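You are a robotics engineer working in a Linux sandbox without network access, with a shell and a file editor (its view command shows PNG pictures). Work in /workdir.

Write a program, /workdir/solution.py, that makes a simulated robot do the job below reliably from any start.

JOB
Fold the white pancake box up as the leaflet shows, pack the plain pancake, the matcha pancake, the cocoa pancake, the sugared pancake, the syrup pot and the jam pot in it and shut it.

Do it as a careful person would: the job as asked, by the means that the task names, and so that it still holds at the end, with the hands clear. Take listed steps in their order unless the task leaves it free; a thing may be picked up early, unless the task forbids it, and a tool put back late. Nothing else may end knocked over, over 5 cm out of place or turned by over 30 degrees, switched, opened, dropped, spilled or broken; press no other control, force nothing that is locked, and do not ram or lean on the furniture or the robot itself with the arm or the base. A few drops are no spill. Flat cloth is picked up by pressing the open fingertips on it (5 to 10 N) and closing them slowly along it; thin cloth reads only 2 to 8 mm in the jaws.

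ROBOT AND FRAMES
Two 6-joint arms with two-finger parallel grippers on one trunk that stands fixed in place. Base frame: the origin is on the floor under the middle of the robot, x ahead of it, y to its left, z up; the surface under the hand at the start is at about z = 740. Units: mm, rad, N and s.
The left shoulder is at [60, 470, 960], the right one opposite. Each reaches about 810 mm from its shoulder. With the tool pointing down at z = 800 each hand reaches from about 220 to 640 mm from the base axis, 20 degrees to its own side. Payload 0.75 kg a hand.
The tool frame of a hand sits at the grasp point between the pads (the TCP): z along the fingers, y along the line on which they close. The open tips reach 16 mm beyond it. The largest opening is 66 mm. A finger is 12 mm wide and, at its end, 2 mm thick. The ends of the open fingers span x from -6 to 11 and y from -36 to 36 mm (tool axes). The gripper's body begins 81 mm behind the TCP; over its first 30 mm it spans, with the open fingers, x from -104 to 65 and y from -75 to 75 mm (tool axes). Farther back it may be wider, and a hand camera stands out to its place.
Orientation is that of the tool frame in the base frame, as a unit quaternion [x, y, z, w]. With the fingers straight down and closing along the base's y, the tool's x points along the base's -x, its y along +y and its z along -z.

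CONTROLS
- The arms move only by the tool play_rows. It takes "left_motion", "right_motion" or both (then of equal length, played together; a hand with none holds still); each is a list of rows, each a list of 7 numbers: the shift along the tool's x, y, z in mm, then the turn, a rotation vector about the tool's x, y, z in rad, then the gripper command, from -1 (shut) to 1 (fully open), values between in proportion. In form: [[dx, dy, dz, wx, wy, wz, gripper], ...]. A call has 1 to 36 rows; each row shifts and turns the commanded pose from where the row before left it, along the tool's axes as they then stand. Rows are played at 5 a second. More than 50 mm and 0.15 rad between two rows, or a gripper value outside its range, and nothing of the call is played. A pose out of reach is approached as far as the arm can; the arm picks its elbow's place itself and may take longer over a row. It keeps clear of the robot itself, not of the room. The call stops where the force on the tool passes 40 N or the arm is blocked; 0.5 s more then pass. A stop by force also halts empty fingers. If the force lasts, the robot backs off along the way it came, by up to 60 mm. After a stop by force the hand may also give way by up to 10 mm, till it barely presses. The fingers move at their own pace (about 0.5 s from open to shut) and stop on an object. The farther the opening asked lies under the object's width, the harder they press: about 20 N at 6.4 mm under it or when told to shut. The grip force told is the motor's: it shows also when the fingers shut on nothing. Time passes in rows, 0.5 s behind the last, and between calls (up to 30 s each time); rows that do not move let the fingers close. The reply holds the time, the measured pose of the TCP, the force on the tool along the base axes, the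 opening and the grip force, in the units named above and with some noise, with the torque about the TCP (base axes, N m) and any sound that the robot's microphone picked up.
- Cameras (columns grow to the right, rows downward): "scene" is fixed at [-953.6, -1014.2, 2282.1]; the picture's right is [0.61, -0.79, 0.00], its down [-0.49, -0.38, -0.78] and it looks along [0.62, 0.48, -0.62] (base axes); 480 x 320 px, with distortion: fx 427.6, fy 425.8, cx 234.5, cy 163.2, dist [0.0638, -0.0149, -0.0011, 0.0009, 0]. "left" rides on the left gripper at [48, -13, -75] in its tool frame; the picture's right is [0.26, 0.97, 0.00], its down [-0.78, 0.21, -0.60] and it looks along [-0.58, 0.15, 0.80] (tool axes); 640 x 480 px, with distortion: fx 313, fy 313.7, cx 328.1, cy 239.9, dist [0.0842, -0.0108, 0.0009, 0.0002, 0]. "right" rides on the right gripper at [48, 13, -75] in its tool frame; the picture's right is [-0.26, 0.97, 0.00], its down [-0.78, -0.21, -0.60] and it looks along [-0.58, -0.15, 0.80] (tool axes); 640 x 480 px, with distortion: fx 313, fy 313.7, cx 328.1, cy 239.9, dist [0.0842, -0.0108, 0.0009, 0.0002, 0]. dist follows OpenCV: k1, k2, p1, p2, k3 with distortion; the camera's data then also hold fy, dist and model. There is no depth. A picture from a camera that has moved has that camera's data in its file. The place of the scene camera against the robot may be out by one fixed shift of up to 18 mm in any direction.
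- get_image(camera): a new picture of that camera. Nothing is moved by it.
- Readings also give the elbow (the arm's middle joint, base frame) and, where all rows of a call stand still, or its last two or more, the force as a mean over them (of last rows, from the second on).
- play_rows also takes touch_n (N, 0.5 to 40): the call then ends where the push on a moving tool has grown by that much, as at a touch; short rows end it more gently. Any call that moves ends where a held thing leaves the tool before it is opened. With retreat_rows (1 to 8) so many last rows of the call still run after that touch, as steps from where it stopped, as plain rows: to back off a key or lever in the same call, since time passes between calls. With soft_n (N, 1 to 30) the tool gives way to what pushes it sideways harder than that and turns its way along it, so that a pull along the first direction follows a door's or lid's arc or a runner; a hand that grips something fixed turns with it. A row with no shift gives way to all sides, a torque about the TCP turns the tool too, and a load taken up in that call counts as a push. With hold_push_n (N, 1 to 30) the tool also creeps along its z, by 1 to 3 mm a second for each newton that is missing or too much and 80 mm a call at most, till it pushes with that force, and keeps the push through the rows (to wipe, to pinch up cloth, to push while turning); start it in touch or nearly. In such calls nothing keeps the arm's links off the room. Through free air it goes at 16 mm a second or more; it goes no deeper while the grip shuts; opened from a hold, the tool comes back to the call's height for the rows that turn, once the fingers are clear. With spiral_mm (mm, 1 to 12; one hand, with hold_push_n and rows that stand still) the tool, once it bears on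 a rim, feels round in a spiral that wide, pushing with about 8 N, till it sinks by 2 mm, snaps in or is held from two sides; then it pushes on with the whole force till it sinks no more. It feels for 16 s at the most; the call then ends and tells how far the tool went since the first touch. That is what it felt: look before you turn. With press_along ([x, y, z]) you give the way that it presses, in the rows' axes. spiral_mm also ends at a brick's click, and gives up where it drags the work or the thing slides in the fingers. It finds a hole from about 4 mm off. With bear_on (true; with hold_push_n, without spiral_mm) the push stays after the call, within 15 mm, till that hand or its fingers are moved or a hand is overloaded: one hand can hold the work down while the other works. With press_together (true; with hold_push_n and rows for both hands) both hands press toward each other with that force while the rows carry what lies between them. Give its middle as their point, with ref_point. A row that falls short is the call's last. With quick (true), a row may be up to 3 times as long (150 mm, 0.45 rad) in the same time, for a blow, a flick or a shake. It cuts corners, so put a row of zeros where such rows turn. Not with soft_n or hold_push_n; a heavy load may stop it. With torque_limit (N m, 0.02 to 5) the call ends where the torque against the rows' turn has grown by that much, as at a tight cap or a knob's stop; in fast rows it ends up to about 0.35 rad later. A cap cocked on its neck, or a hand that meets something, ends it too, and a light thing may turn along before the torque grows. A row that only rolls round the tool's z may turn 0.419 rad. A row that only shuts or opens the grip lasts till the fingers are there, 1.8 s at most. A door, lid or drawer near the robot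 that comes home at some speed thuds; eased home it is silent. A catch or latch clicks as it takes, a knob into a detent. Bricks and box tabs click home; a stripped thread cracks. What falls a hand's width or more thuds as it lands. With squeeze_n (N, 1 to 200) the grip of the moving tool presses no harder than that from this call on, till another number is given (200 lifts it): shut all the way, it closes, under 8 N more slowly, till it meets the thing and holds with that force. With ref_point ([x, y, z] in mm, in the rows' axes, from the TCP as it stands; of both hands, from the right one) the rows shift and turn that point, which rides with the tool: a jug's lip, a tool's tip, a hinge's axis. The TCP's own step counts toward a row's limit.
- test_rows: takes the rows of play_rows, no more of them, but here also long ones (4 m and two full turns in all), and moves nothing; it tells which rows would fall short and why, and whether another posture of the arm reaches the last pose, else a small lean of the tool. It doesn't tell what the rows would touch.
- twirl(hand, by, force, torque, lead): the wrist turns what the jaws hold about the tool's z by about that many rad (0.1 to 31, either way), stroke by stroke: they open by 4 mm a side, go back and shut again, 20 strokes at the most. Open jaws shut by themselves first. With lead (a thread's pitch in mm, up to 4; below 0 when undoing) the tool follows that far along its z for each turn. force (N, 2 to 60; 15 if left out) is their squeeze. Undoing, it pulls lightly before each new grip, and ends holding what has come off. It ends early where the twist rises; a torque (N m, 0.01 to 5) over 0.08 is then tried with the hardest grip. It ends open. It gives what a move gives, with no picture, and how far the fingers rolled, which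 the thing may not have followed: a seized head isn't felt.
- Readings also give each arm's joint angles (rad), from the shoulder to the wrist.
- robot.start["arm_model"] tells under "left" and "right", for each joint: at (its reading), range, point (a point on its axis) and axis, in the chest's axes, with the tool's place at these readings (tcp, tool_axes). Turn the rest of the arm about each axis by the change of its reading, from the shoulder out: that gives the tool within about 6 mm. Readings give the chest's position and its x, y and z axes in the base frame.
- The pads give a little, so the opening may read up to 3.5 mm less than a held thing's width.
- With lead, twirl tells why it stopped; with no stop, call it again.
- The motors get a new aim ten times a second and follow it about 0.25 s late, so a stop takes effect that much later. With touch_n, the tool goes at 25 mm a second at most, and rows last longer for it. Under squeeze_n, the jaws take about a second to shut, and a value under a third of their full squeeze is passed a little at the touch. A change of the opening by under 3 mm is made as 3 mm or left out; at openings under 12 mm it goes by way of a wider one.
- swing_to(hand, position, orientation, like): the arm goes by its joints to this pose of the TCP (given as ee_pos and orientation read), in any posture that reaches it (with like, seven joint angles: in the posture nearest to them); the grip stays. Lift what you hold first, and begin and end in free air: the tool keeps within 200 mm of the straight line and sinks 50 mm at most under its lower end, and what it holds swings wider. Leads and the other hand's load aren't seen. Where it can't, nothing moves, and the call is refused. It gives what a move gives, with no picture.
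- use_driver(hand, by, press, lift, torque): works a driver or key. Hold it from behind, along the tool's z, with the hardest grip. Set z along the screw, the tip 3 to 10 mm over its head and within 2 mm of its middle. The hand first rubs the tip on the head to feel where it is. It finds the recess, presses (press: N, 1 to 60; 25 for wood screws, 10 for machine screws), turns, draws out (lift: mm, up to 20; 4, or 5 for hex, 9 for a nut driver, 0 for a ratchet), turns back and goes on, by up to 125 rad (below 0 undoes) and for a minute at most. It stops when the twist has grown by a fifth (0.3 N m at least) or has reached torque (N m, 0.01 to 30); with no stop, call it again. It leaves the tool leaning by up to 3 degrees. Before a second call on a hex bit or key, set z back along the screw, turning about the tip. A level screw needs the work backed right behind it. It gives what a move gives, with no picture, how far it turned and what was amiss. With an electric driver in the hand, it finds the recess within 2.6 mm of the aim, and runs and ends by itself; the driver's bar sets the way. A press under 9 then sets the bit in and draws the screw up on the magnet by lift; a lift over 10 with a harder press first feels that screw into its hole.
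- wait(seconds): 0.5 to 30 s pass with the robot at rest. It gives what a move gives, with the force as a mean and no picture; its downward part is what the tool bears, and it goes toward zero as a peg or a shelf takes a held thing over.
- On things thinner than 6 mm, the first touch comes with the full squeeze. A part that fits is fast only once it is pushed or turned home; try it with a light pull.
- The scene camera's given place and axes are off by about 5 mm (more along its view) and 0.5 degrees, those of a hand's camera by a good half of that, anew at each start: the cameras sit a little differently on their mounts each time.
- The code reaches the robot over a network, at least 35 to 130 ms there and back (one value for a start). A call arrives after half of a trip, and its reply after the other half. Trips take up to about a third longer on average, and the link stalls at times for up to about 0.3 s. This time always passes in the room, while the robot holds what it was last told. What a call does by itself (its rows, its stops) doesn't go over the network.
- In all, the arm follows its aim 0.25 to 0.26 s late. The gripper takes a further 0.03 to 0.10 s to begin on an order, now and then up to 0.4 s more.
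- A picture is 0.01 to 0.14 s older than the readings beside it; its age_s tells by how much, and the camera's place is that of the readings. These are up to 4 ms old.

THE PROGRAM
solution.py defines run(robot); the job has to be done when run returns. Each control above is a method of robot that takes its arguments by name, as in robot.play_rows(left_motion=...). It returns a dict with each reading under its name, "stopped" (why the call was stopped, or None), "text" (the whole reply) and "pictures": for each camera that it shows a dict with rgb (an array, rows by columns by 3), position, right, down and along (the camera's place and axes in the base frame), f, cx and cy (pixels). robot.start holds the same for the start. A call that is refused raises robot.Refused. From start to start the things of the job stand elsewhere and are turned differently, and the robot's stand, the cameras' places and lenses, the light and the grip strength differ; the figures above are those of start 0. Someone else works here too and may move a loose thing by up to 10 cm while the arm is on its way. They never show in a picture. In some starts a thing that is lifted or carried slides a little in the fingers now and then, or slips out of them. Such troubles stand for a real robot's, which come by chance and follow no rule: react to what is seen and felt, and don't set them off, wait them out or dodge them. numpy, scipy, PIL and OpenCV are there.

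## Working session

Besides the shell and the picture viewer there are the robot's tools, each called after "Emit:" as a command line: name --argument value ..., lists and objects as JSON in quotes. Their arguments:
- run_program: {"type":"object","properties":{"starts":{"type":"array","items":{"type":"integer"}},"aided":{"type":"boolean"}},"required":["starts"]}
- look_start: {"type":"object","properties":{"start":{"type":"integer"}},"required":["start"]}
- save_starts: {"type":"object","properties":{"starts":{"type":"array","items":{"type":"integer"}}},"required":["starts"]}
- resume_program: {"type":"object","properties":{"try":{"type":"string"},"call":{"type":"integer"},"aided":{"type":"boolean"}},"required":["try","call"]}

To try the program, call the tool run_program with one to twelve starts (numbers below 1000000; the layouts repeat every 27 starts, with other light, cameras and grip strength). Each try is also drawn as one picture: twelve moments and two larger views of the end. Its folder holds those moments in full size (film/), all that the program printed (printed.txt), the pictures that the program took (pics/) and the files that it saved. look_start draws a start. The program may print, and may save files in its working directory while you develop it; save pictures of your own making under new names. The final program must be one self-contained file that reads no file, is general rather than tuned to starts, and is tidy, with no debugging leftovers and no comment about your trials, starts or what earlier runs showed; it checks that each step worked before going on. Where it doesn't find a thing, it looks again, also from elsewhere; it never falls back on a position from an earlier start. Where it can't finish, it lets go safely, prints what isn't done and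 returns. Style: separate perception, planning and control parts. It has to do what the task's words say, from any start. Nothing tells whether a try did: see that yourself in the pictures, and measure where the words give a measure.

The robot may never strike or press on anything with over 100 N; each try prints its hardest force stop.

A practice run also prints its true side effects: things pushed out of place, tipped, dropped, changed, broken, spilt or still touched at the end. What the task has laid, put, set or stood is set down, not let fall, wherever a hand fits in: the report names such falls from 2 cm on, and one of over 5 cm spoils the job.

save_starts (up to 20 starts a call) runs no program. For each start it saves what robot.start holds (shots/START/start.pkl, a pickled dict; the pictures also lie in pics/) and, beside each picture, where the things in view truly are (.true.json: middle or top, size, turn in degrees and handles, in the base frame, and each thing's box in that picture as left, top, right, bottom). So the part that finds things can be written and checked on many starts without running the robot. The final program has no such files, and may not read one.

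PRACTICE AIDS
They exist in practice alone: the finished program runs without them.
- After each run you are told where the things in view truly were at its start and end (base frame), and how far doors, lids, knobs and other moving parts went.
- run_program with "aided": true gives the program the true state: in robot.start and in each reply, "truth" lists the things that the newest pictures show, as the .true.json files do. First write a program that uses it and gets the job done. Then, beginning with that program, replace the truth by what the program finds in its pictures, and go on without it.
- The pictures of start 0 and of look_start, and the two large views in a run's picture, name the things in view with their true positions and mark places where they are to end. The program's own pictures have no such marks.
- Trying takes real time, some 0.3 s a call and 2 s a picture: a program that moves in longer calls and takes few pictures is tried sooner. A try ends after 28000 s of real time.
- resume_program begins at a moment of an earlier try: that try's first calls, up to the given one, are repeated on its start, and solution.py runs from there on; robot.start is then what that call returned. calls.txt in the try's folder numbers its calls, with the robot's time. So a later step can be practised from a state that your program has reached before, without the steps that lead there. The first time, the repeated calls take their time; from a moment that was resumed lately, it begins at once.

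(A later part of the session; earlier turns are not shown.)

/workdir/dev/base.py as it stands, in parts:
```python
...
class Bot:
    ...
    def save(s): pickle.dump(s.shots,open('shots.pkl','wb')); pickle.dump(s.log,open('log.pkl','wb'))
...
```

```bash
cd /workdir; ls runs | tail -15; cat runs/092_start540005/printed.txt | tail -30; tail -90 runs/092_start540005/calls.txt | cut -c1-200
```

```text
091_start148
091_start150
091_start151
092_start108025
092_start10822
092_start13519
092_start16203
092_start270026
092_start27021
092_start2717
092_start540005
092_start54023
092_start5418
092_start81024
092_start8120
Given up: a pose is out of reach. Not done: shutting the lid.
364 1142.1 s play_rows
365 1142.1 s get_image
366 1150.7 s play_rows
367 1153.0 s play_rows
368 1160.8 s play_rows
369 1162.1 s play_rows
370 1163.9 s play_rows
371 1167.6 s play_rows
372 1170.9 s play_rows
373 1173.0 s play_rows
374 1174.5 s swing_to
375 1175.3 s swing_to
376 1176.9 s play_rows
377 1178.2 s swing_to
378 1179.5 s swing_to
379 1182.0 s play_rows
380 1186.4 s play_rows
381 1188.0 s play_rows
382 1190.1 s play_rows
383 1192.3 s play_rows
384 1194.4 s play_rows
385 1196.6 s play_rows
386 1198.8 s play_rows
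387 1200.7 s play_rows
388 1203.1 s play_rows
389 1206.8 s play_rows
390 1210.8 s play_rows
391 1210.8 s get_image
392 1219.9 s play_rows
393 1221.6 s play_rows
394 1222.4 s swing_to
395 1225.0 s play_rows
396 1228.6 s play_rows
397 1229.3 s swing_to
398 1232.9 s play_rows
399 1233.0 s get_image
400 1243.7 s play_rows
401 1246.4 s play_rows
402 1267.0 s wait
403 1269.7 s play_rows
404 1273.9 s play_rows
405 1273.9 s get_image
406 1280.0 s play_rows
407 1281.8 s play_rows
408 1282.6 s swing_to
409 1285.1 s play_rows
410 1289.1 s play_rows
411 1289.8 s swing_to
412 1293.9 s play_rows
413 1293.9 s get_image
414 1301.7 s play_rows
415 1304.0 s play_rows
416 1311.9 s play_rows
417 1317.1 s play_rows
418 1317.8 s swing_to
419 1320.4 s play_rows
420 1328.2 s play_rows
421 1333.1 s play_rows
422 1333.9 s swing_to
423 1337.5 s play_rows
424 1340.3 s play_rows
425 1341.0 s swing_to
426 1345.0 s play_rows
427 1345.0 s get_image
428 1352.9 s play_rows
429 1355.3 s play_rows
430 1363.1 s play_rows
431 1368.2 s play_rows
432 1369.0 s swing_to
433 1371.6 s play_rows
434 1379.3 s play_rows
435 1384.5 s play_rows
436 1385.2 s swing_to
437 1388.8 s play_rows
438 1391.5 s play_rows
439 1392.3 s swing_to
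440 1396.2 s play_rows
441 1396.3 s get_image
442 1404.1 s play_rows
443 1406.5 s play_rows
444 1414.2 s play_rows
445 1419.4 s play_rows
446 1420.2 s swing_to
447 1422.7 s play_rows
448 1430.5 s play_rows
449 1435.5 s play_rows
450 1436.2 s swing_to
451 1439.8 s play_rows
452 1442.5 s play_rows
453 1443.3 s swing_to
```

View /workdir/runs/092_start540005/film.png

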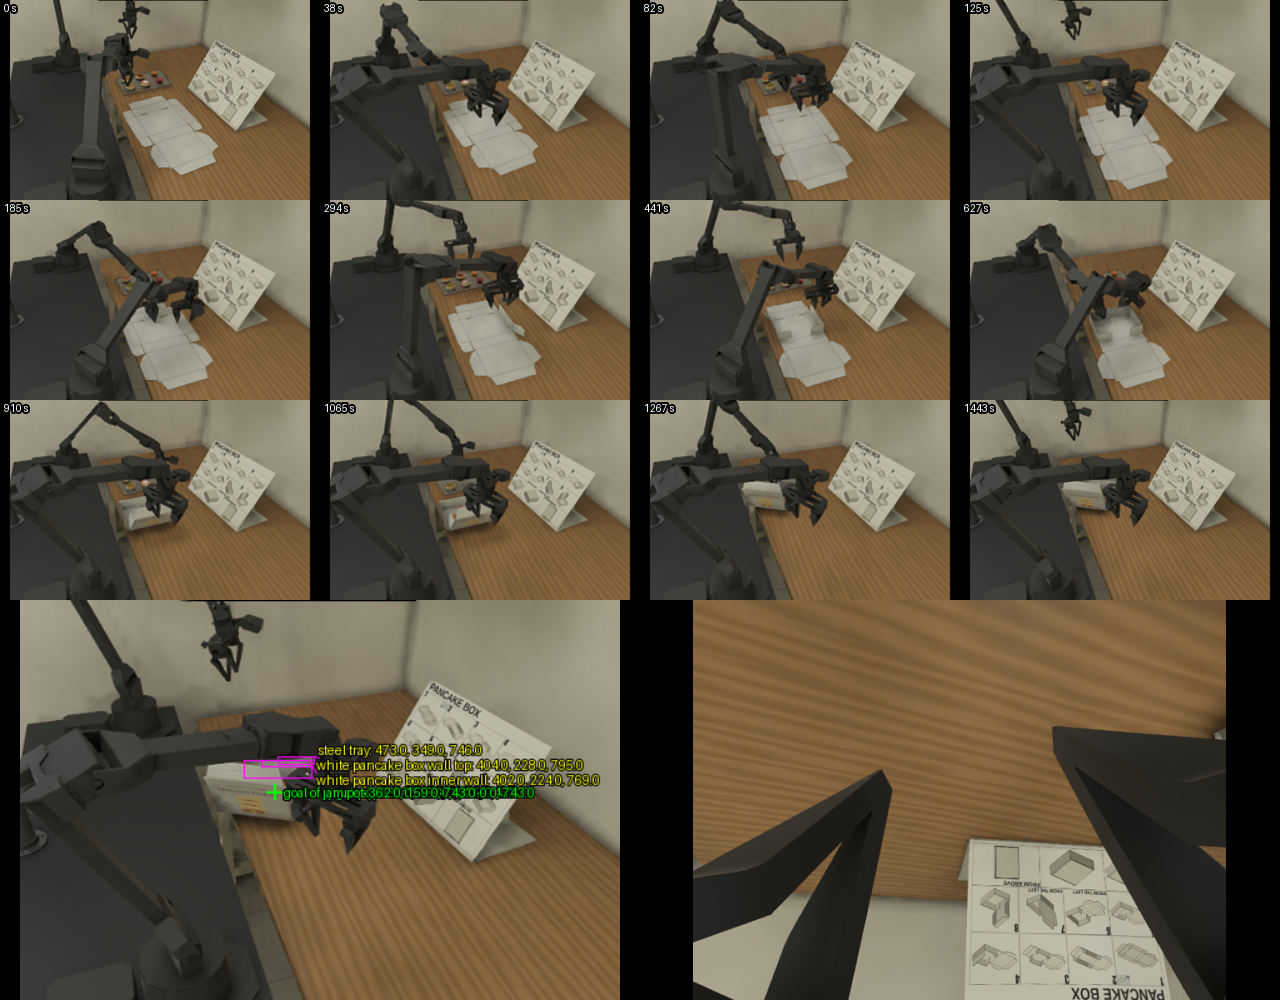

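```bash
cd /workdir; ls runs/092_start540005/ runs/092_start540005/film; ls runs/092_start540005/pics | tail -40; grep -n "def " src/50_job.py
```

```text
runs/092_start540005/:
calls.txt
film
film.png
pics
printed.txt
solution.py

runs/092_start540005/film:
00_0s.png
01_38s.png
02_82s.png
03_125s.png
04_185s.png
05_294s.png
06_441s.png
07_627s.png
08_910s.png
09_1065s.png
10_1267s.png
11_1443s.png
340_left.json
340_left.png
344_left.json
344_left.png
348_left.json
348_left.png
358_left.json
358_left.png
362_left.json
362_left.png
366_left.json
366_left.png
376_left.json
376_left.png
381_left.json
381_left.png
385_left.json
385_left.png
396_left.json
396_left.png
400_left.json
400_left.png
404_left.json
404_left.png
414_left.json
414_left.png
417_left.json
417_left.png
444_left.json
444_left.png
452_left.json
452_left.png
459_left.json
459_left.png
467_left.json
467_left.png
482_left.json
482_left.png
496_left.json
496_left.png
17:    def __init__(self, robot):
27:    def go(self, hand, ways, step=25, **options):
30:    def rise(self, hand, height=CLEAR):
35:    def reach(self, hand, ways, height=CLEAR):
39:    def stand(self, hand, station, box=ORIGIN):
44:    def tour(self, hand, stations):
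51:    def locate(self, hand, loose, station):
63:    def look(self, hand, loose, station):
70:    def hold(self, hand, press):
75:    def brace(self, hand, force):
80:    def pry(self, hand, holder, plan):
93:    def crease(self, name, bend, angle, most, least):
104:    def retreat(self):
117:    def attempt(self, step):
132:    def survey(self, stations):
147:    def drag(self, place, hands):
161:    def take_side(self, side, place):
171:    def bring(self, work):
190:    def prepare(self, hand, loose, work, spot):
199:    def lay_out(self):
211:    def bend_side(self, name, angle):
225:    def fold_side(self, name):
229:    def fold_far_side(self):
232:    def fold_near_side(self):
235:    def bend_ear(self, name, angle):
245:    def fold_back_ears(self):
250:    def fold_front_ears(self):
257:    def right_sides(self):
264:    def raise_front(self, _, angle):
271:    def pinch(self, *grips, **options):
274:    def roll_front(self):
283:    def close_front(self):
297:    def seat_tabs(self):
299:        def press(load):
320:    def fold_front(self):
335:    def grip_front(self):
350:    def raise_back(self, _, angle):
362:    def fold_back(self):
366:    def turn(self, name, angle):
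376:    def fold_lid(self):
387:    def sight(self, view):
393:    def search(self, kind):
404:    def pick(self, item, end, grasp):
426:    def put(self, kind, spot):
444:    def pack(self):
459:    def tuck(self):
476:    def press_lid(self, press):
487:    def gape(self):
492:    def shut(self):
518:def run(robot):
```

```bash
cd /workdir; cat src/50_job.py
```

```text
# ======================================================================================
# The job
# ======================================================================================

# The creases that are in doubt at each stage, with the angles they may have.
SIDE_FOLDS = {**dict.fromkeys(SIDES, (-4, 115)), **dict.fromkeys(BACK_EARS + FRONT_EARS, (-45, 10))}
BACK_EAR_FOLDS = {**dict.fromkeys(SIDES, (50, 115)), **dict.fromkeys(BACK_EARS, (-45, 125))}
FRONT_EAR_FOLDS = {**dict.fromkeys(SIDES, (50, 115)), **dict.fromkeys(FRONT_EARS, (-45, 125))}
FRONT_FOLDS = {"front": (-4, 100), "top": (-4, 100), "inner": (-10, 110), **FRONT_EAR_FOLDS}
LID_FOLDS = {"back": (-4, 96), "lid": (-10, 100), "flap": (-50, 100), **dict.fromkeys(WINGS, (-20, 115))}
FRONT_DONE = dict.fromkeys(FRONT_FOLDS, 89.5)


class Job:
    def __init__(self, robot):
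        self.rig = Rig(robot)
        self.calibration = Calibration()
        self.box = self.room = None
        self.items = []
        self.way_back = []
        self.retrying = False

    # ---- Moves and looks that all steps use ----

    def go(self, hand, ways, step=25, **options):
        self.rig.move(step=step, **{hand: ways}, **options)

    def rise(self, hand, height=CLEAR):
        """Take the load off and go straight up."""
        pose = self.rig.arms[hand].goal.pose
        return [Way(pose), Way(lifted(pose, height))]

    def reach(self, hand, ways, height=CLEAR):
        """Go up, over and down through the way points."""
        self.go(hand, self.rise(hand, height) + [Way(lifted(ways[0].pose, height), ways[0].grip)] + ways)

    def stand(self, hand, station, box=ORIGIN):
        there = way(box, station[:3], pointing(*station[3:]), OPEN)
        height = OVERHEAD if hand == "right" and self.box and self.box.folds["back"] > 10 else CLEAR
        self.go(hand, self.rise(hand, height) + [there], 40)

    def tour(self, hand, stations):
        views = []
        for station in stations:
            self.stand(hand, station)
            views.append(self.rig.view(hand))
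        return views

    def locate(self, hand, loose, station):
        """Find the box from a station, or else from above and beside it. Gives the view that showed it."""
        for shift in ((0, 0, 0), (-40, 0, 50), (30, 0, 30)):
            self.stand(hand, (*np.add(station[:3], shift), *station[3:]), self.box)
            view = self.rig.view(hand)
            for method in (read_box, seek_box):
                box, share = method(view, self.rig.arms[hand].error, self.box, loose)
                if share > 0.42:
                    self.box = box
                    return view
        raise Setback("the box is not to be made out")

    def look(self, hand, loose, station):
        """Read the creases of a box that ought to lie where it did."""
        before = self.box.place
        self.locate(hand, loose, station)
        if (abs(self.box.place - before) > (14, 14, 6)).any():
            raise Setback("the box has moved")

    def hold(self, hand, press):
        """Set the shut fingertips down and bear on what they meet."""
        self.reach(hand, moved([Way(press.pose, 0)], 12 * UP))
        self.go(hand, [Way(press.pose), press], 4)

    def brace(self, hand, force):
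        """The holding hand's goal, pushing sideways with `force`."""
        goal = self.rig.arms[hand].goal
        return goal._replace(force=raised(force, goal.force[2]))

    def pry(self, hand, holder, plan):
        """Lift a flat panel's edge. Tells whether there was table under the fingertip."""
        reach, land, touch, swing = plan
        self.reach(hand, reach)
        self.go(hand, [land], 3)
        felt = UP * np.clip((self.rig.arms[hand].tip - touch[0].pose)[2, 3], -3, 2)
        touch, swing = moved(touch, felt), moved(swing, felt)
        self.go(hand, touch, 3)
        self.rig.move(step=12, **{hand: swing, holder: [self.brace(holder, -0.7 * swing[0].force)]})
        off = lifted(reach[-1].pose, swing[-1].pose[2, 3] - TABLE)
        self.rig.move(**{hand: [Way(swing[-1].pose), Way(off)], holder: [self.brace(holder, np.zeros(3))]})
        return felt[2] > -2

    def crease(self, name, bend, angle, most, least):
        """Bend a panel to `angle`, then farther up to `most`, till it is seen to rest at about `least` or more."""
        for allowance in (0, 0, 2, 4):
            if self.box.folds[name] >= least - allowance:
                return
            bend(name, angle)
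            if self.box.folds[name] > least - 25:
                angle = min(angle + (least + 2 - self.box.folds[name]) / 0.65, most)
        if self.box.folds[name] < least - 6:
            raise Setback(f"the {name} does not stay folded")

    def retreat(self):
        """Put back what is carried, let go and draw both hands clear."""
        if self.way_back and self.rig.arms["left"].width > 25:
            self.reach("left", self.way_back, 80)
        self.way_back = []
        for hand in sorted(("right", "left"), key=lambda hand: self.rig.arms[hand].goal.force.any()):
            arm = self.rig.arms[hand]
            slack = Way(arm.tip, min(OPEN, arm.width + 14) if arm.width > 0.8 else 0)
            back = arm.tip @ frame(origin=(0, 0, -45))
            self.go(hand, 3 * [slack] + [Way(back), Way(lifted(back, 130))], 12, squeeze=200)
            self.stand(hand, PARK[hand])
            self.rig.anchor(hand)

    def attempt(self, step):
        """Do a step; after a setback, clear the hands and take it up again from what is seen."""
        setbacks = []
        while len(setbacks) < 5:
            self.retrying = bool(setbacks)
            try:
                if self.retrying:
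                    self.retreat()
                return step(self)
            except Setback as setback:
                setbacks.append(setback)
        raise setbacks[-1]

    # ---- The blank ----

    def survey(self, stations):
        """Find the flat blank and learn the arms' errors from it."""
        for _ in range(2):
            views = []
            for hand in stations:
                views += self.tour(hand, stations[hand])
                self.stand(hand, PARK[hand])
            for rough in find_blank(map_table(views, self.calibration.errors)):
                self.box = self.calibration.learn(views, rough, (60, 45, 30, 20, 12, 8, 5, 3, 3))
                if self.box:
                    self.rig.correct(self.calibration.errors)
                    return views
            stations = {hand: SURVEY[hand] + CLOSE_UPS[hand] for hand in SURVEY}
        raise Setback("the flat box is not to be found")

    def drag(self, place, hands):
        """Slide the flat blank along under the fingertips."""
        paths = {}
        for hand in hands:
            arm = self.rig.arms[hand]
            poses = plan_drag(arm, self.box.place, place)
            self.hold(hand, Way(poses[0], 0, -12 * UP))
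            felt = UP * np.clip((arm.tip - poses[0])[2, 3], -6, 6)
            force = 5 * unit((poses[-1] - poses[0])[:3, 3] + 1e-6) - 14 * UP
            paths[hand] = moved([Way(pose, 0, force) for pose in poses], felt)
        self.rig.move(**paths)
        self.rig.move(**{hand: self.rise(hand) for hand in hands})
        self.box = Box(place, self.box.folds)

    def take_side(self, side, place):
        """Take the box by a side, which sets that side upright, and leave it at `place`."""
        self.stand("left", BEFORE_THE_FRONT, self.box)
        self.reach("right", [plan_take_side(self.box, side, 60)])
        self.go("right", [plan_take_side(self.box, side, grip) for grip in (40, 25, 15, 0, 0, 0)])
        self.box = Box(place, self.box.folds).folded({side: 88})
        self.go("right", [plan_take_side(self.box, side, 0)], 12)
        self.rig.settle("right")
        self.go("right", 2 * [Way(self.rig.arms["right"].goal.pose, 30)] + self.rise("right"))

    def bring(self, work):
        """Move the box to where the hands can do a stage of the work; after a setback, to the very best place."""
        place = choose_place(self.rig.arms, self.room, work)
        best = min(14, spare(self.rig.arms, self.room, work, place))
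        for attempt in range(6):
            x, y, yaw = self.box.place
            roomy = spare(self.rig.arms, self.room, work, self.box.place) > min(best / 2, best - 2) - attempt
            doubted = self.retrying and attempt == 0 and np.hypot(x - place[0], y - place[1]) > 12
            if abs(yaw) < 9 and roomy and not doubted:
                return
            if self.box.folds["far side"] > 65:
                self.take_side("far side", place)
            elif abs(yaw) > 10:  # pressed at both ends, the blank would hardly turn
                self.drag((x, min(y, place[1]), 0), ("right",))
            else:
                self.drag(place, HANDS)
            self.locate("right", {}, FROM_BEHIND)
        raise Setback("the box does not come within reach")

    def prepare(self, hand, loose, work, spot):
        """Get the box ready for a hand's work, with the other hand holding it down at `spot`."""
        holder, station = ("right", FROM_THE_FRONT) if hand == "left" else ("left", FROM_BEHIND)
        self.locate(hand, loose, station)
        self.bring(work)
        self.stand(hand, station, self.box)
        self.hold(holder, plan_hold(self.box, spot, HOLDING[holder]))
        self.look(hand, {}, station)

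    def lay_out(self):
        for hand in HANDS:
            self.rig.anchor(hand)
        self.stand("left", PARK["left"])
        views = self.survey({**SURVEY, "left": SURVEY["left"] + TRAY_VIEWS[1:3]})
        self.room = find_room(map_table(views, self.calibration.errors), self.box)
        self.bring(side_work("far side"))
        self.stand("left", PARK["left"])
        self.survey(CLOSE_UPS)

    # ---- Sides and ears ----

    def bend_side(self, name, angle):
        (plan, ways), landed = plan_side(self.box, name, angle), True
        if self.box.folds[name] < 10:
            landed = self.pry("right", "left", plan)
        else:
            self.reach("right", plan[0])
        self.go("right", plan[0][-1:] + ways, 10)
        self.rig.dwell(20)
        self.go("right", [Way(w.pose) for w in ways[:2:-1]], 15)
        self.look("right", SIDE_FOLDS, FROM_BEHIND)
        if name == "near side" and self.box.folds[name] < 10 and not landed:
            self.room = self.room._replace(edge=self.box.place[0] + side_work(name).landing)
            raise Setback("the table's edge is in the fingertip's way")

    def fold_side(self, name):
        self.prepare("right", SIDE_FOLDS, side_work(name), (0, 35))
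        self.crease(name, self.bend_side, 154, 157, 87)

    def fold_far_side(self):
        self.fold_side("far side")

    def fold_near_side(self):
        self.fold_side("near side")

    def bend_ear(self, name, angle):
        hand, *sight = (("left", FRONT_EAR_FOLDS, FROM_THE_FRONT) if name in FRONT_EARS else
                        ("right", BACK_EAR_FOLDS, FROM_BEHIND))
        ways = plan_ear(self.box, name, angle)
        self.reach(hand, ways[:1])
        self.go(hand, ways, 12)
        self.rig.dwell(12)
        self.go(hand, ways[:4:-1], 15)
        self.look(hand, *sight)

    def fold_back_ears(self):
        self.prepare("right", BACK_EAR_FOLDS, back_ear_work(), (0, 55))
        for name in BACK_EARS:
            self.crease(name, self.bend_ear, 152, 168, 82)

    def fold_front_ears(self):
        self.prepare("left", FRONT_EAR_FOLDS, front_ear_work(), (15, -45))
        for name in FRONT_EARS:
            self.crease(name, self.bend_ear, 152, 168, 82)

    # ---- The front wall ----

    def right_sides(self):
        """Folding the ears tips the sides outward; the front wall needs them upright."""
        for name in SIDES:
            self.take_side(name, self.box.place)
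        self.hold("right", plan_hold(self.box, (15, -45), HOLDING["right"]))
        self.look("left", FRONT_FOLDS, BEFORE_THE_FRONT)

    def raise_front(self, _, angle):
        plan, ways, away = plan_front(self.box, angle)
        self.pry("left", "right", plan)
        self.go("left", plan[0][-1:] + ways, 10)
        self.go("left", [Way(w.pose) for w in ways[:2:-1]] + [away], 15)
        self.look("left", FRONT_FOLDS, BEFORE_THE_FRONT)

    def pinch(self, *grips, **options):
        self.go("left", [plan_pinch(self.box, grip) for grip in grips], **options)

    def roll_front(self):
        """Raise the wall and roll it over the ears."""
        self.crease("front", self.raise_front, 92, 92, 25)
        self.right_sides()
        ways = plan_roll(self.box)
        self.reach("left", ways[:1], 130)
        for first, last in ((0, -12), (-12, -9), (-9, -5), (-5, None)):
            self.go("left", ways[first:last], 10)

    def close_front(self):
        """Pinch the double wall shut; the jaws then tell just where it stands."""
        arm, low = self.rig.arms["left"], plan_pinch(self.box, 36)
        self.go("left", 2 * [low._replace(force=-5 * UP)] + [low], 6)
        self.pinch(30, 24, 18, 12, 6, 0, 0)
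        for force in 3 * (12, -20, 0):  # rocking it works loose tabs that stick on the base
            if arm.width > 10.5 or arm.goal.force.any():
                self.go("left", [plan_pinch(self.box, 0)._replace(force=force * UP)])
        if not 6 < arm.width < 10.5:
            self.go("left", 3 * [low._replace(grip=OPEN)])  # in jaws half open, its edge would catch like a pawl
            raise Setback("the inner wall does not come down")
        off = carry(inverse(self.box.pose), arm.tip[:3, 3])[1] - 78.1
        self.box = Box(self.box.place + off * self.box.pose[:3, 1], {**self.box.folds, **FRONT_DONE})

    def seat_tabs(self):
        """One hand pinches the tabs over their slots, the other one presses on the ridge of the double wall."""
        def press(load):
            return plan_hold(self.box, (40, 79), ON_THE_RIDGE, load, 56)

        self.hold("right", press(8))
        for load in (26, 28, 30, 32, 32):
            self.pinch(0, 0, 0, 0)
            self.pinch(0, 0, squeeze=6)
            self.go("right", [press(load)])
            self.pinch(13, 13, 13, squeeze=200)
            if self.rig.clicks < 2 or self.rig.arms["right"].tip[2, 3] < TABLE + 48:
                self.locate("right", {}, FROM_BEHIND)
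                self.hold("right", press(5))
            if self.rig.clicks >= 2:
                break
        else:
            raise Setback("the tabs do not click")
        self.pinch(36, 36)
        self.go("right", [press(28)])
        self.rig.dwell(15)
        self.look("right", {"front": (40, 100)}, FROM_BEHIND)

    def fold_front(self):
        self.prepare("left", FRONT_FOLDS, front_wall_work(), (15, -45))
        if self.box.folds["front"] < 80 or self.rig.clicks < 2:
            if self.box.folds["front"] < 80:
                self.roll_front()
            else:  # the tabs have caught already
                self.reach("left", [plan_pinch(self.box, 36)._replace(grip=46)])
            self.close_front()
            self.seat_tabs()
        if self.box.folds["front"] < 80:
            raise Setback("the tabs do not hold")
        self.box = self.box.folded(FRONT_DONE)

    # ---- Back wall and lid ----

    def grip_front(self):
        """Unless it has done so, the left hand takes the front wall and sets the box where the lid is worked on."""
        arm = self.rig.arms["left"]
        if arm.goal.grip == 0 and arm.width > 4:
            return
        self.locate("right", LID_FOLDS, OVER_THE_LID)
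        self.reach("left", [plan_grip(self.box, 40)])
        self.go("left", 2 * [plan_grip(self.box, 0)])
        if not 4 < arm.width < 14:
            raise Setback("the front wall is not in the jaws")
        self.box = Box(choose_place(self.rig.arms, self.room, lid_work()), self.box.folds)
        self.go("left", [plan_grip(self.box, 0)], 15)
        self.go("left", [arm.goal._replace(force=-8 * UP)])
        self.look("right", {}, OVER_THE_LID)

    def raise_back(self, _, angle):
        """Tip the box over its front edge, get a finger under the flap and lift."""
        level, tipped, (behind, under), ways = plan_back(self.box, angle)
        self.reach("right", [behind])
        self.go("left", [level, tipped], 4)
        self.go("right", [under])
        self.go("left", [level, level._replace(force=-8 * UP)], 4)
        self.go("right", ways, 20)
        self.rig.dwell(25)
        self.go("right", ways[:2:-1])
        self.look("right", LID_FOLDS, OVER_THE_LID)

    def fold_back(self):
        self.grip_front()
        self.crease("back", self.raise_back, 88, 88, 30)

    def turn(self, name, angle):
        plan, seconds = (plan_flap, 0.5) if name == "flap" else (plan_wing, 15)
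        out, poses = plan(self.box, name, angle)
        self.reach("right", [Way(out[0], 64), Way(poses[0])], OVERHEAD)
        self.go("right", 2 * [Way(poses[0], 0)])
        self.go("right", [Way(pose) for pose in poses], 14)
        self.rig.dwell(seconds)
        self.go("right", [Way(pose) for pose in poses[:5:-1]] + 2 * [Way(poses[6], 40)] + [Way(out[6])], 14)
        self.look("right", LID_FOLDS, OVER_THE_LID)

    def fold_lid(self):
        """The flap is folded only so far that it will still spring against the inner wall and keep the lid shut."""
        self.grip_front()
        for name in WINGS:
            self.crease(name, self.turn, 152, 162, 78)
        self.crease("flap", self.turn, 108, 125, 42)
        self.stand("right", PARK["right"])
        self.go("left", 2 * [Way(self.rig.arms["left"].goal.pose, 40)])

    # ---- Packing ----

    def sight(self, view):
        """The things that a view shows; they take the place of those that were known there."""
        seen = find_items(view, self.rig.arms["left"].error)
        self.items = seen + [item for item in self.items if not near(seen, item.place, 35)]
        return seen

    def search(self, kind):
        """Look for the things that are not packed, from more places till one of that kind is among them."""
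        self.items = [item for item in self.items if is_packed(self.box, item)]
        for stations in (TRAY_VIEWS, WIDER_VIEWS):
            error = self.rig.arms["left"].error
            found = distinct([item for view in self.tour("left", stations) for item in find_items(view, error)])
            self.items += [item for item in found if not near(self.items, item.place, 35)]
            self.sight(self.locate("left", LID_FOLDS, OVER_THE_BOX))
            if waiting(self.box, self.items, kind):
                return

    def pick(self, item, end, grasp):
        """Close in on a thing, looking twice, and take it. Where it was, or None if it is no longer there."""
        arm, opening = self.rig.arms["left"], min(OPEN, WIDTHS[item.kind] + 16)
        self.reach("left", [Way(lifted(plan_carry(self.box, item.place, end, grasp)[0], 70), opening)])
        for within, height in ((20, 27), (5, 0)):
            self.rig.settle("left")
            self.items = [other for other in self.items if other is not item]
            seen = near(self.sight(self.rig.view("left")), item.place, within)
            if not seen or seen[0].kind != item.kind:
                return None
            item = seen[0]
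            pose = plan_carry(self.box, item.place, end, grasp)[0]
            self.go("left", [Way(lifted(pose, arm.goal.pose[2, 3] - TABLE - 10)), Way(lifted(pose, height))], 8)
        self.items = [other for other in self.items if other is not item]
        self.rig.settle("left", 2)
        self.go("left", 4 * [Way(pose, 0)], squeeze=3)
        if abs(arm.width - WIDTHS[item.kind] + 3) > 7:
            self.go("left", 2 * [Way(pose, opening)])
            return None
        self.way_back = [Way(pose)]
        return item.place

    def put(self, kind, spot):
        """Take the handiest thing of that kind to a spot in the box."""
        arm, end = self.rig.arms["left"], carry(self.box.pose, (*spot, 0))[:2]
        item, grasp = choose_item(arm, self.box, self.items, kind, end)
        start = self.pick(item, end, grasp)
        if start is None:
            self.search(kind)
            return
        poses = plan_carry(self.box, start, end, grasp)
        self.go("left", [Way(T) for T in poses[1:-1]], 15, carrying=True)
        self.rig.settle("left")
        if arm.width < 25:
            raise Setback(f"a {kind} has slipped out")
        self.go("left", [Way(poses[-1])], 6)
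        self.way_back = []
        self.go("left", 2 * [Way(poses[-1], WIDTHS[kind] + 8)] + [Way(poses[-2])], 10)
        self.items.append(Item(kind, end, 0))

    def pack(self):
        for _ in range(2 * len(SPOTS)):
            self.sight(self.locate("left", LID_FOLDS, OVER_THE_BOX))
            free = [spot for spot in SPOTS if not any(fills(self.box, item, *spot) for item in self.items)]
            if not free:
                self.go("left", self.rise("left"), squeeze=200)
                return
            if waiting(self.box, self.items, free[0][0]):
                self.put(*free[0])
            else:
                self.search(free[0][0])
        raise Setback("not everything is in the box")

    # ---- Shutting ----

    def tuck(self):
        """The right hand swings the lid over and backs the box; the left one leads the flap in."""
        over, (approach, bend, lower, press) = plan_lid_over(self.box), plan_tuck(self.box)
        push = self.box.pose[:3, :3] @ (0, -4, 0)
        self.hold("left", plan_hold(self.box, (-30, 78), pointing(-90, 50, 180), 15, 56))
        self.reach("right", moved(over[:1], 15 * push) + over[:9], OVERHEAD)
        self.go("right", over[9:], 8)
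        self.go("left", approach)
        self.go("left", bend[:5], 6)
        self.rig.move(step=6, left=[w._replace(force=push) for w in bend[5:]],
                      right=[over[-1]._replace(force=-push * k) for k in (0.3, 0.6, 1)])
        self.go("left", [w._replace(force=push) for w in lower], 6)
        self.rig.move(step=6, left=press, right=over[-1:])
        self.press_lid(press[-1])
        self.go("right", moved(over[-1:], 15 * push + 20 * UP), 10)
        self.stand("right", PARK["right"])

    def press_lid(self, press):
        arm = self.rig.arms["left"]
        for _ in range(3):
            self.go("left", [press, press._replace(force=-12 * UP)], 6)
            if arm.tip[2, 3] < press.pose[2, 3] + 4:
                self.rig.dwell(20)
                break
            slack = moved([Way(arm.tip, OPEN)], 8 * self.box.pose[:3, 1] + 5 * UP)
            self.go("left", 3 * slack, 6)  # frees jaws that are wedged on the lid's front edge
        self.go("left", self.rise("left", 120), 10)

    def gape(self):
        """By how many degrees the lid is seen to stand open."""
        self.locate("left", LID_FOLDS, OVER_THE_BOX)
        return 180 - self.box.folds["back"] - self.box.folds["lid"]

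    def shut(self):
        if self.gape() > 14:
            self.tuck()
        else:
            press = plan_tuck(self.box)[-1][-1]
            self.reach("left", moved([press], 40 * UP), 130)
            self.press_lid(press)
        self.box = self.box.folded(dict.fromkeys(LID_FOLDS, 90))
        if self.gape() > 3:
            raise Setback("the lid does not stay shut")


STEPS = [
    ("laying the flat box ready", Job.lay_out),
    ("the far side", Job.fold_far_side),
    ("the near side", Job.fold_near_side),
    ("the back ears", Job.fold_back_ears),
    ("the front ears", Job.fold_front_ears),
    ("the front wall", Job.fold_front),
    ("the back wall", Job.fold_back),
    ("wings and flap", Job.fold_lid),
    ("packing", Job.pack),
    ("shutting the lid", Job.shut),
]


def run(robot):
    job, todo = Job(robot), list(STEPS)
    try:
        while todo:
            job.attempt(todo[0][1])
            todo.pop(0)
        print("The box is folded, packed and shut.")
    except (Setback, robot.Refused) as trouble:
        print(f"Given up: {trouble}. Not done: {', '.join(name for name, _ in todo)}.")
    try:
        job.retreat()
    except (Setback, robot.Refused) as trouble:
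        print(f"The hands could not be drawn clear: {trouble}.")
```

```bash
cd /workdir; cat src/30_control.py; grep -n "def \|^[A-Z_]* =" src/40_plan.py
```

```text
# ======================================================================================
# Control
# ======================================================================================

# A way point: fingertip frame, opening, and the force that the fingertips are to exert.
Way = namedtuple("Way", "pose grip force", defaults=(None, np.zeros(3)))

JOINT_STIFFNESS = vec(90, 260, 250, 60, 160, 30)  # N m / rad
OPEN = 66.0
KNUCKLES = [(0, 75, -81), (0, -75, -81), (65, 0, -81), (-104, 0, -95)]  # the gripper's widest points
TRUNK_FRONT, TRUNK_TOP = 182.0, TABLE + 95


class Arm:
    """One soft arm: what it was told, where it is, and how far its command has to lead."""

    def __init__(self, hand, reply):
        self.hand = hand
        self.error = np.zeros(18)
        self.read(reply)
        self.command = self.reading
        self.heading = np.zeros(6)
        self.trim = np.zeros(3)
        self.goal = Way(self.tip, min(self.width, OPEN))

    def read(self, reply):
        turn = Rotation.from_quat(reply[self.hand + "_orientation"]).as_matrix()
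        self.reading = frame(turn, reply[self.hand + "_ee_pos"])
        self.joints = backward(self.hand, self.reading)
        self.width = reply[self.hand + "_gripper_width"]

    @property
    def tip(self):
        return true_tool(self.hand, self.joints, self.error) @ TIP

    def joints_for(self, tip):
        tool = inverse(mount(self.hand, self.error)) @ tip @ inverse(TIP)
        return backward(self.hand, tool, cosd(10)) - self.error[:6]

    def lead(self, q, force):
        """The command that gets the joints to q against sag and friction, exerting `force`."""
        lever = 306 * np.sin(q[1]) + 200 * np.sin(q[1] + q[2])
        T, jacobian = forward(self.hand, q)
        friction = vec(3, 8 + 0.035 * lever, 8, 3.5, 3.5, 0)
        sag = vec(0, -3 - 0.054 * lever, -5, 0.048 * jacobian[2, 3], 0.027 * jacobian[2, 4] - 1, 0)
        push = jacobian[:3].T @ force / JOINT_STIFFNESS
        twist = jacobian @ (self.heading * friction + sag + push) / 1000
        return frame(rot(twist[3:]) @ T[:3, :3], T[:3, 3] + twist[:3] + self.trim)

    def ease(self, way):
        """What the arm has to spare there: degrees to its stops and to a straight wrist, mm to the trunk."""
        command = self.lead(self.joints_for(way.pose), way.force)
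        q = np.degrees(backward(self.hand, command))
        x, _, z = np.maximum(carry(command, KNUCKLES) - (0, 0, TRUNK_TOP), 0).T
        return min(3 * (82 - q[1]), 1.5 * (q[2] - 14), 170 - abs(q[3]), 2 * (q[4] - 7), 2 * (126 - q[4]),
                   173 - abs(q[5]), *(x - TRUNK_FRONT + z / 2 + z**2 / 60))

    def commands(self, path):
        """(command, opening) for each point of a dense path, and two more to come to rest."""
        out, before = [], self.joints_for(self.goal.pose)
        for way in path:
            q = self.joints_for(way.pose)
            self.heading = np.clip(self.heading + (q - before) / 0.001, -1, 1)
            out.append((self.lead(q, way.force), way.grip))
            before = q
        self.goal, self.heading = path[-1], np.zeros(6)
        return out + [out[-1], (self.lead(before, self.goal.force), self.goal.grip)]

    def densify(self, ways, step):
        path, last = [], self.goal
        for way in ways:
            way = way._replace(grip=last.grip) if way.grip is None else way
            shift, turn = apart(last.pose, way.pose)
            rolls = [self.joints_for(end.pose)[5] for end in (last, way)]
            if turn > 0.5:
                turn = max(turn, abs(rolls[1] - rolls[0]))
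            count = int(max(shift / step, turn / min(0.13, step / 110), np.linalg.norm(way.force - last.force) / 7)) + 1
            for t in np.arange(1, count + 1) / count:
                pose = blend(last.pose, way.pose, t)
                if turn > 0.5:  # the wrist has to roll the way round that its stops allow
                    fingers = unit(last.pose[:3, 2] + t * (way.pose[:3, 2] - last.pose[:3, 2]))
                    pose[:3, :3] = Rotation.align_vectors([fingers], [pose[:3, 2]])[0].as_matrix() @ pose[:3, :3]
                    pose = pose @ frame(rot([0, 0, rolls[0] + t * (rolls[1] - rolls[0]) - self.joints_for(pose)[5]]))
                path.append(Way(pose, way.grip, last.force + t * (way.force - last.force)))
            last = way
        return path

    def row_to(self, command, grip):
        step = inverse(self.command) @ command
        self.command = command
        return [*map(float, step[:3, 3]), *map(float, rotvec_of(step[:3, :3])),
                float(np.clip(2 * grip / OPEN - 1, -1, 1))]


class Rig:
    """Both arms and the link to the robot."""

    def __init__(self, robot):
        self.robot = robot
        self.reply = robot.start
        self.arms = {hand: Arm(hand, robot.start) for hand in HANDS}
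        self.eyes = {hand: inverse(arm.reading) @ camera_frame(robot.start["pictures"][hand])
                     for hand, arm in self.arms.items()}
        self.clicks = 0

    def view(self, hand):
        picture = self.robot.get_image(camera=hand)["pictures"][hand]
        return View(hand, picture, self.eyes[hand], self.arms[hand].width)

    def correct(self, errors):
        for hand, arm in self.arms.items():
            arm.error = errors[hand]
            arm.goal = arm.goal._replace(pose=arm.tip)

    def dwell(self, seconds):
        self.take(self.robot.wait(seconds=seconds))

    def take(self, reply):
        self.reply = reply
        self.clicks += reply["text"].count("click")
        for arm in self.arms.values():
            arm.read(reply)

    def move(self, step=20, squeeze=None, carrying=False, **ways):
        """Take the named hands through their way points, `step` mm a row."""
        paths = {hand: self.arms[hand].densify(points, step) for hand, points in ways.items()}
        plans = {hand: self.arms[hand].commands(path) for hand, path in paths.items()}
        ticks, last = [], {hand: self.arms[hand].command for hand in plans}
        for i in range(max(map(len, plans.values()))):
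            aims = {hand: plan[min(i, len(plan) - 1)] for hand, plan in plans.items()}
            parts = 1 + max(int(max(np.divide(apart(last[hand], aims[hand][0]), (48, 0.145)))) for hand in aims)
            ticks += [{hand: (blend(last[hand], aim, (k + 1) / parts), grip) for hand, (aim, grip) in aims.items()}
                      for k in range(parts)]
            last = {hand: aim for hand, (aim, _) in aims.items()}
        self.play(ticks, {} if squeeze is None else {"squeeze_n": squeeze}, carrying)
        for arm in map(self.arms.get, plans):
            if arm.goal.pose[2, 3] > TABLE + 90 and not arm.goal.force.any():
                arm.trim += 0.2 * np.clip((arm.goal.pose - arm.tip)[:3, 3], -3, 3)

    def play(self, ticks, options, carrying):
        """Play commands, 36 a call. Card that gives way between the jaws ends a call, but not the move."""
        while ticks:
            hands = list(ticks[0])
            motions = {hand + "_motion": [self.arms[hand].row_to(*tick[hand]) for tick in ticks[:36]] for hand in hands}
            self.take(self.robot.play_rows(**motions, **options))
            stop, short = self.reply["stopped"], "out of reach" in self.reply["text"]
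            if not stop and not short:
                ticks = ticks[36:]
                continue
            harmless = not short and not carrying and "left the tool" in stop
            row = re.search(r"row (\d+)", stop or "")
            done = min(len(ticks), int(row.group(1)) if row else 36)
            for hand in hands:
                if harmless:
                    harmless = self.swing(hand, ticks[done - 1][hand][0])
                else:
                    self.anchor(hand)
            for hand in set(HANDS) - set(hands) if stop else ():  # a stop resets both arms' commands
                harmless &= self.swing(hand, self.arms[hand].command)
            if not harmless:
                raise Setback(stop or "a pose is out of reach")
            ticks = ticks[done:]

    def swing(self, hand, command):
        """Give the arm an absolute command; tells whether it took it. If not, its command is guessed from its pose."""
        arm = self.arms[hand]
        for _ in range(3):
            try:
                self.take(self.robot.swing_to(hand=hand, position=command[:3, 3].tolist(),
                                              orientation=Rotation.from_matrix(command[:3, :3]).as_quat().tolist(),
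                                              like=self.reply[hand + "_joint angles"]))
            except self.robot.Refused:
                break
            if not self.reply["stopped"]:
                arm.command = command
                return True
        arm.command, arm.goal = arm.lead(arm.joints, np.zeros(3)), Way(arm.tip, arm.goal.grip)
        return False

    def anchor(self, hand):
        """Give the arm an absolute command where it is, so that the rows start from a known one."""
        arm = self.arms[hand]
        self.swing(hand, arm.lead(arm.joints, np.zeros(3)))
        arm.goal = Way(arm.tip, arm.goal.grip)

    def settle(self, hand, within=1.2, tries=2):
        """Work off what is left between a free hand and its goal."""
        arm = self.arms[hand]
        for _ in range(tries):
            if apart(arm.tip, arm.goal.pose)[0] < within:
                break
            missing = arm.joints_for(arm.goal.pose) - arm.joints
            arm.heading = np.clip(missing / 0.0015, -1, 1)
            self.move(**{hand: [arm.goal]})


5:UP = vec(0, 0, 1)
6:CLEAR = 95.0  # fingertip height that clears the standing walls
7:OVERHEAD = 270.0  # and the open lid
8:OPEN_LID = {"back": 45, "lid": 20}  # how the lid has to stand for the wrist to turn a wing
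9:ROLL_AT = -30.0  # where along the front wall the left hand works
10:SQUARE = pointing(0, 22, 180)  # the jaws close across the front wall
11:ON_THE_RIDGE = pointing(135, 35, 225)
12:HOLDING = {"left": pointing(-85, 35, 95), "right": pointing(90, 35, -90)}
15:PARK = {"left": (330, 370, 260, -30, 10, 150), "right": (330, -400, 260, 30, 10, -150)}
16:SURVEY = {
22:CLOSE_UPS = {
28:TRAY_VIEWS = [(300, 390, 320, 135, 10, 105), (390, 280, 300, -165, 20, 150), (340, 270, 320, -135, 10, 195),
30:WIDER_VIEWS = [(420, 400, 300, 0, 10, 180), (470, 230, 280, -20, 15, 165), (400, 130, 280, -60, 15, 120),
32:FROM_BEHIND = (0, -135, 205, 90, 15, -90)  # these go with the box
33:FROM_THE_FRONT = (0, 145, 205, -90, 15, 90)
34:BEFORE_THE_FRONT = (0, 220, 230, -90, 15, 90)
35:OVER_THE_BOX = (-40, 70, 180, 0, 8, 90)
36:OVER_THE_LID = (30, -210, 315, 65, 30, 90)
37:ORIGIN = Box((0, 0, 0))
40:def way(box, point, axes, grip=None, force=(0, 0, 0)):
44:def raised(point, height):
48:def lifted(pose, height):
52:def reaching(hand, point, swerve, tilt):
59:def moved(ways, shift):
63:def tip_reach(axes, normal):
68:def outer_pad(axes, inward, grip):
74:def sweep(box, count, folds):
80:def plan_drag(arm, start, end):
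82:    def poses(u, v, tilt, places):
87:    def merit(spot):
97:def plan_hold(box, spot, axes, load=25, height=CARD):
101:def plan_pry(stages, panel, edge, axes, push, lift, grip=OPEN):
119:def plan_push(stages, panel, spot, axes, grips, loads):
131:def plan_side(box, side, angle):
141:def plan_take_side(box, side, grip):
146:def plan_front(box, angle):
155:def plan_roll(box):
161:    def span(lead, other, push=(0, 0, 0)):
181:def plan_pinch(box, grip):
186:def plan_ear(box, ear, angle):
199:def plan_grip(box, grip):
203:def plan_back(box, angle):
213:def plan_turn(stages, panel, tip, fingers, camera):
222:def plan_wing(box, wing, angle):
228:def plan_flap(box, flap, angle):
233:def straddle(box, rear, front, lean=0):
240:def outside(box, panel, v, u=0):
244:def plan_lid_over(box):
255:def plan_tuck(box):
273:SIDES_UP = [(100, -335, 188), (143, -272, -170), (106, -140, 140), (124, -140, -100), (124, 100, 140)]
276:def ear_ways(ears):
280:def side_work(side):
287:def back_ear_work():
292:def front_ear_work():
297:def front_wall_work():
304:def lid_work():
311:def spare(arms, room, work, place):
324:def choose_place(arms, room, work):
331:SPOTS = [("pot", (0, -30)), ("pot", (0, 26))] + [("pancake", (u, v)) for v in (-32, 28) for u in (54, -54)]
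332:WIDTHS = {"pot": 42.0, "pancake": 54.0}
333:GRASP = 11.0  # height of the fingertips over the foot of what they carry
334:GRASP_LEVEL = TABLE + CARD + GRASP
337:def fills(box, item, kind, spot):
341:def is_packed(box, item):
345:def waiting(box, items, kind):
349:def hand_points(opening):
358:def crowding(box, others, points):
367:def plan_carry(box, start, end, grasp):
380:def choose_grasp(arm, box, item, end, others):
382:    def strain(pose):
385:    def best(place, tilt):
400:def choose_item(arm, box, items, kind, end):
```

```bash
cd /workdir; grep -n "get_image" runs/092_start540005/calls.txt | tail -14; sed -n 335,400p runs/092_start540005/calls.txt | tr '\n' ';'; python3 - <<'E'
from PIL import Image
import glob
d='runs/092_start540005/pics/'
fs=['404_left','414_left','417_left','444_left','452_left','459_left']
W=Image.new('RGB',(1440,720))
for i,f in enumerate(fs):
    W.paste(Image.open(d+f+'.png').resize((480,360)),((i%3)*480,(i//3)*360))
W.save('pics/f540005.png')
E
```

```text
326:326 1055.0 s get_image
330:330 1066.2 s get_image
334:334 1070.9 s get_image
345:345 1098.4 s get_image
349:349 1108.0 s get_image
353:353 1112.8 s get_image
362:362 1136.3 s get_image
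365:365 1142.1 s get_image
391:391 1210.8 s get_image
399:399 1233.0 s get_image
405:405 1273.9 s get_image
413:413 1293.9 s get_image
427:427 1345.0 s get_image
441:441 1396.3 s get_image
335 1072.5 s play_rows;336 1073.7 s play_rows;337 1074.8 s play_rows;338 1077.2 s play_rows;339 1084.0 s play_rows;340 1085.2 s play_rows;341 1086.3 s play_rows;342 1090.2 s play_rows;343 1093.2 s play_rows;344 1098.3 s play_rows;345 1098.4 s get_image;346 1105.6 s play_rows;347 1106.7 s play_rows;348 1108.0 s play_rows;349 1108.0 s get_image;350 1110.5 s play_rows;351 1111.6 s play_rows;352 1112.8 s play_rows;353 1112.8 s get_image;354 1114.4 s play_rows;355 1117.5 s play_rows;356 1123.9 s play_rows;357 1125.1 s play_rows;358 1126.2 s play_rows;359 1129.6 s play_rows;360 1133.5 s play_rows;361 1136.2 s play_rows;362 1136.3 s get_image;363 1140.4 s play_rows;364 1142.1 s play_rows;365 1142.1 s get_image;366 1150.7 s play_rows;367 1153.0 s play_rows;368 1160.8 s play_rows;369 1162.1 s play_rows;370 1163.9 s play_rows;371 1167.6 s play_rows;372 1170.9 s play_rows;373 1173.0 s play_rows;374 1174.5 s swing_to;375 1175.3 s swing_to;376 1176.9 s play_rows;377 1178.2 s swing_to;378 1179.5 s swing_to;379 1182.0 s play_rows;380 1186.4 s play_rows;381 1188.0 s play_rows;382 1190.1 s play_rows;383 1192.3 s play_rows;384 1194.4 s play_rows;385 1196.6 s play_rows;386 1198.8 s play_rows;387 1200.7 s play_rows;388 1203.1 s play_rows;389 1206.8 s play_rows;390 1210.8 s play_rows;391 1210.8 s get_image;392 1219.9 s play_rows;393 1221.6 s play_rows;394 1222.4 s swing_to;395 1225.0 s play_rows;396 1228.6 s play_rows;397 1229.3 s swing_to;398 1232.9 s play_rows;399 1233.0 s get_image;400 1243.7 s play_rows;
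```

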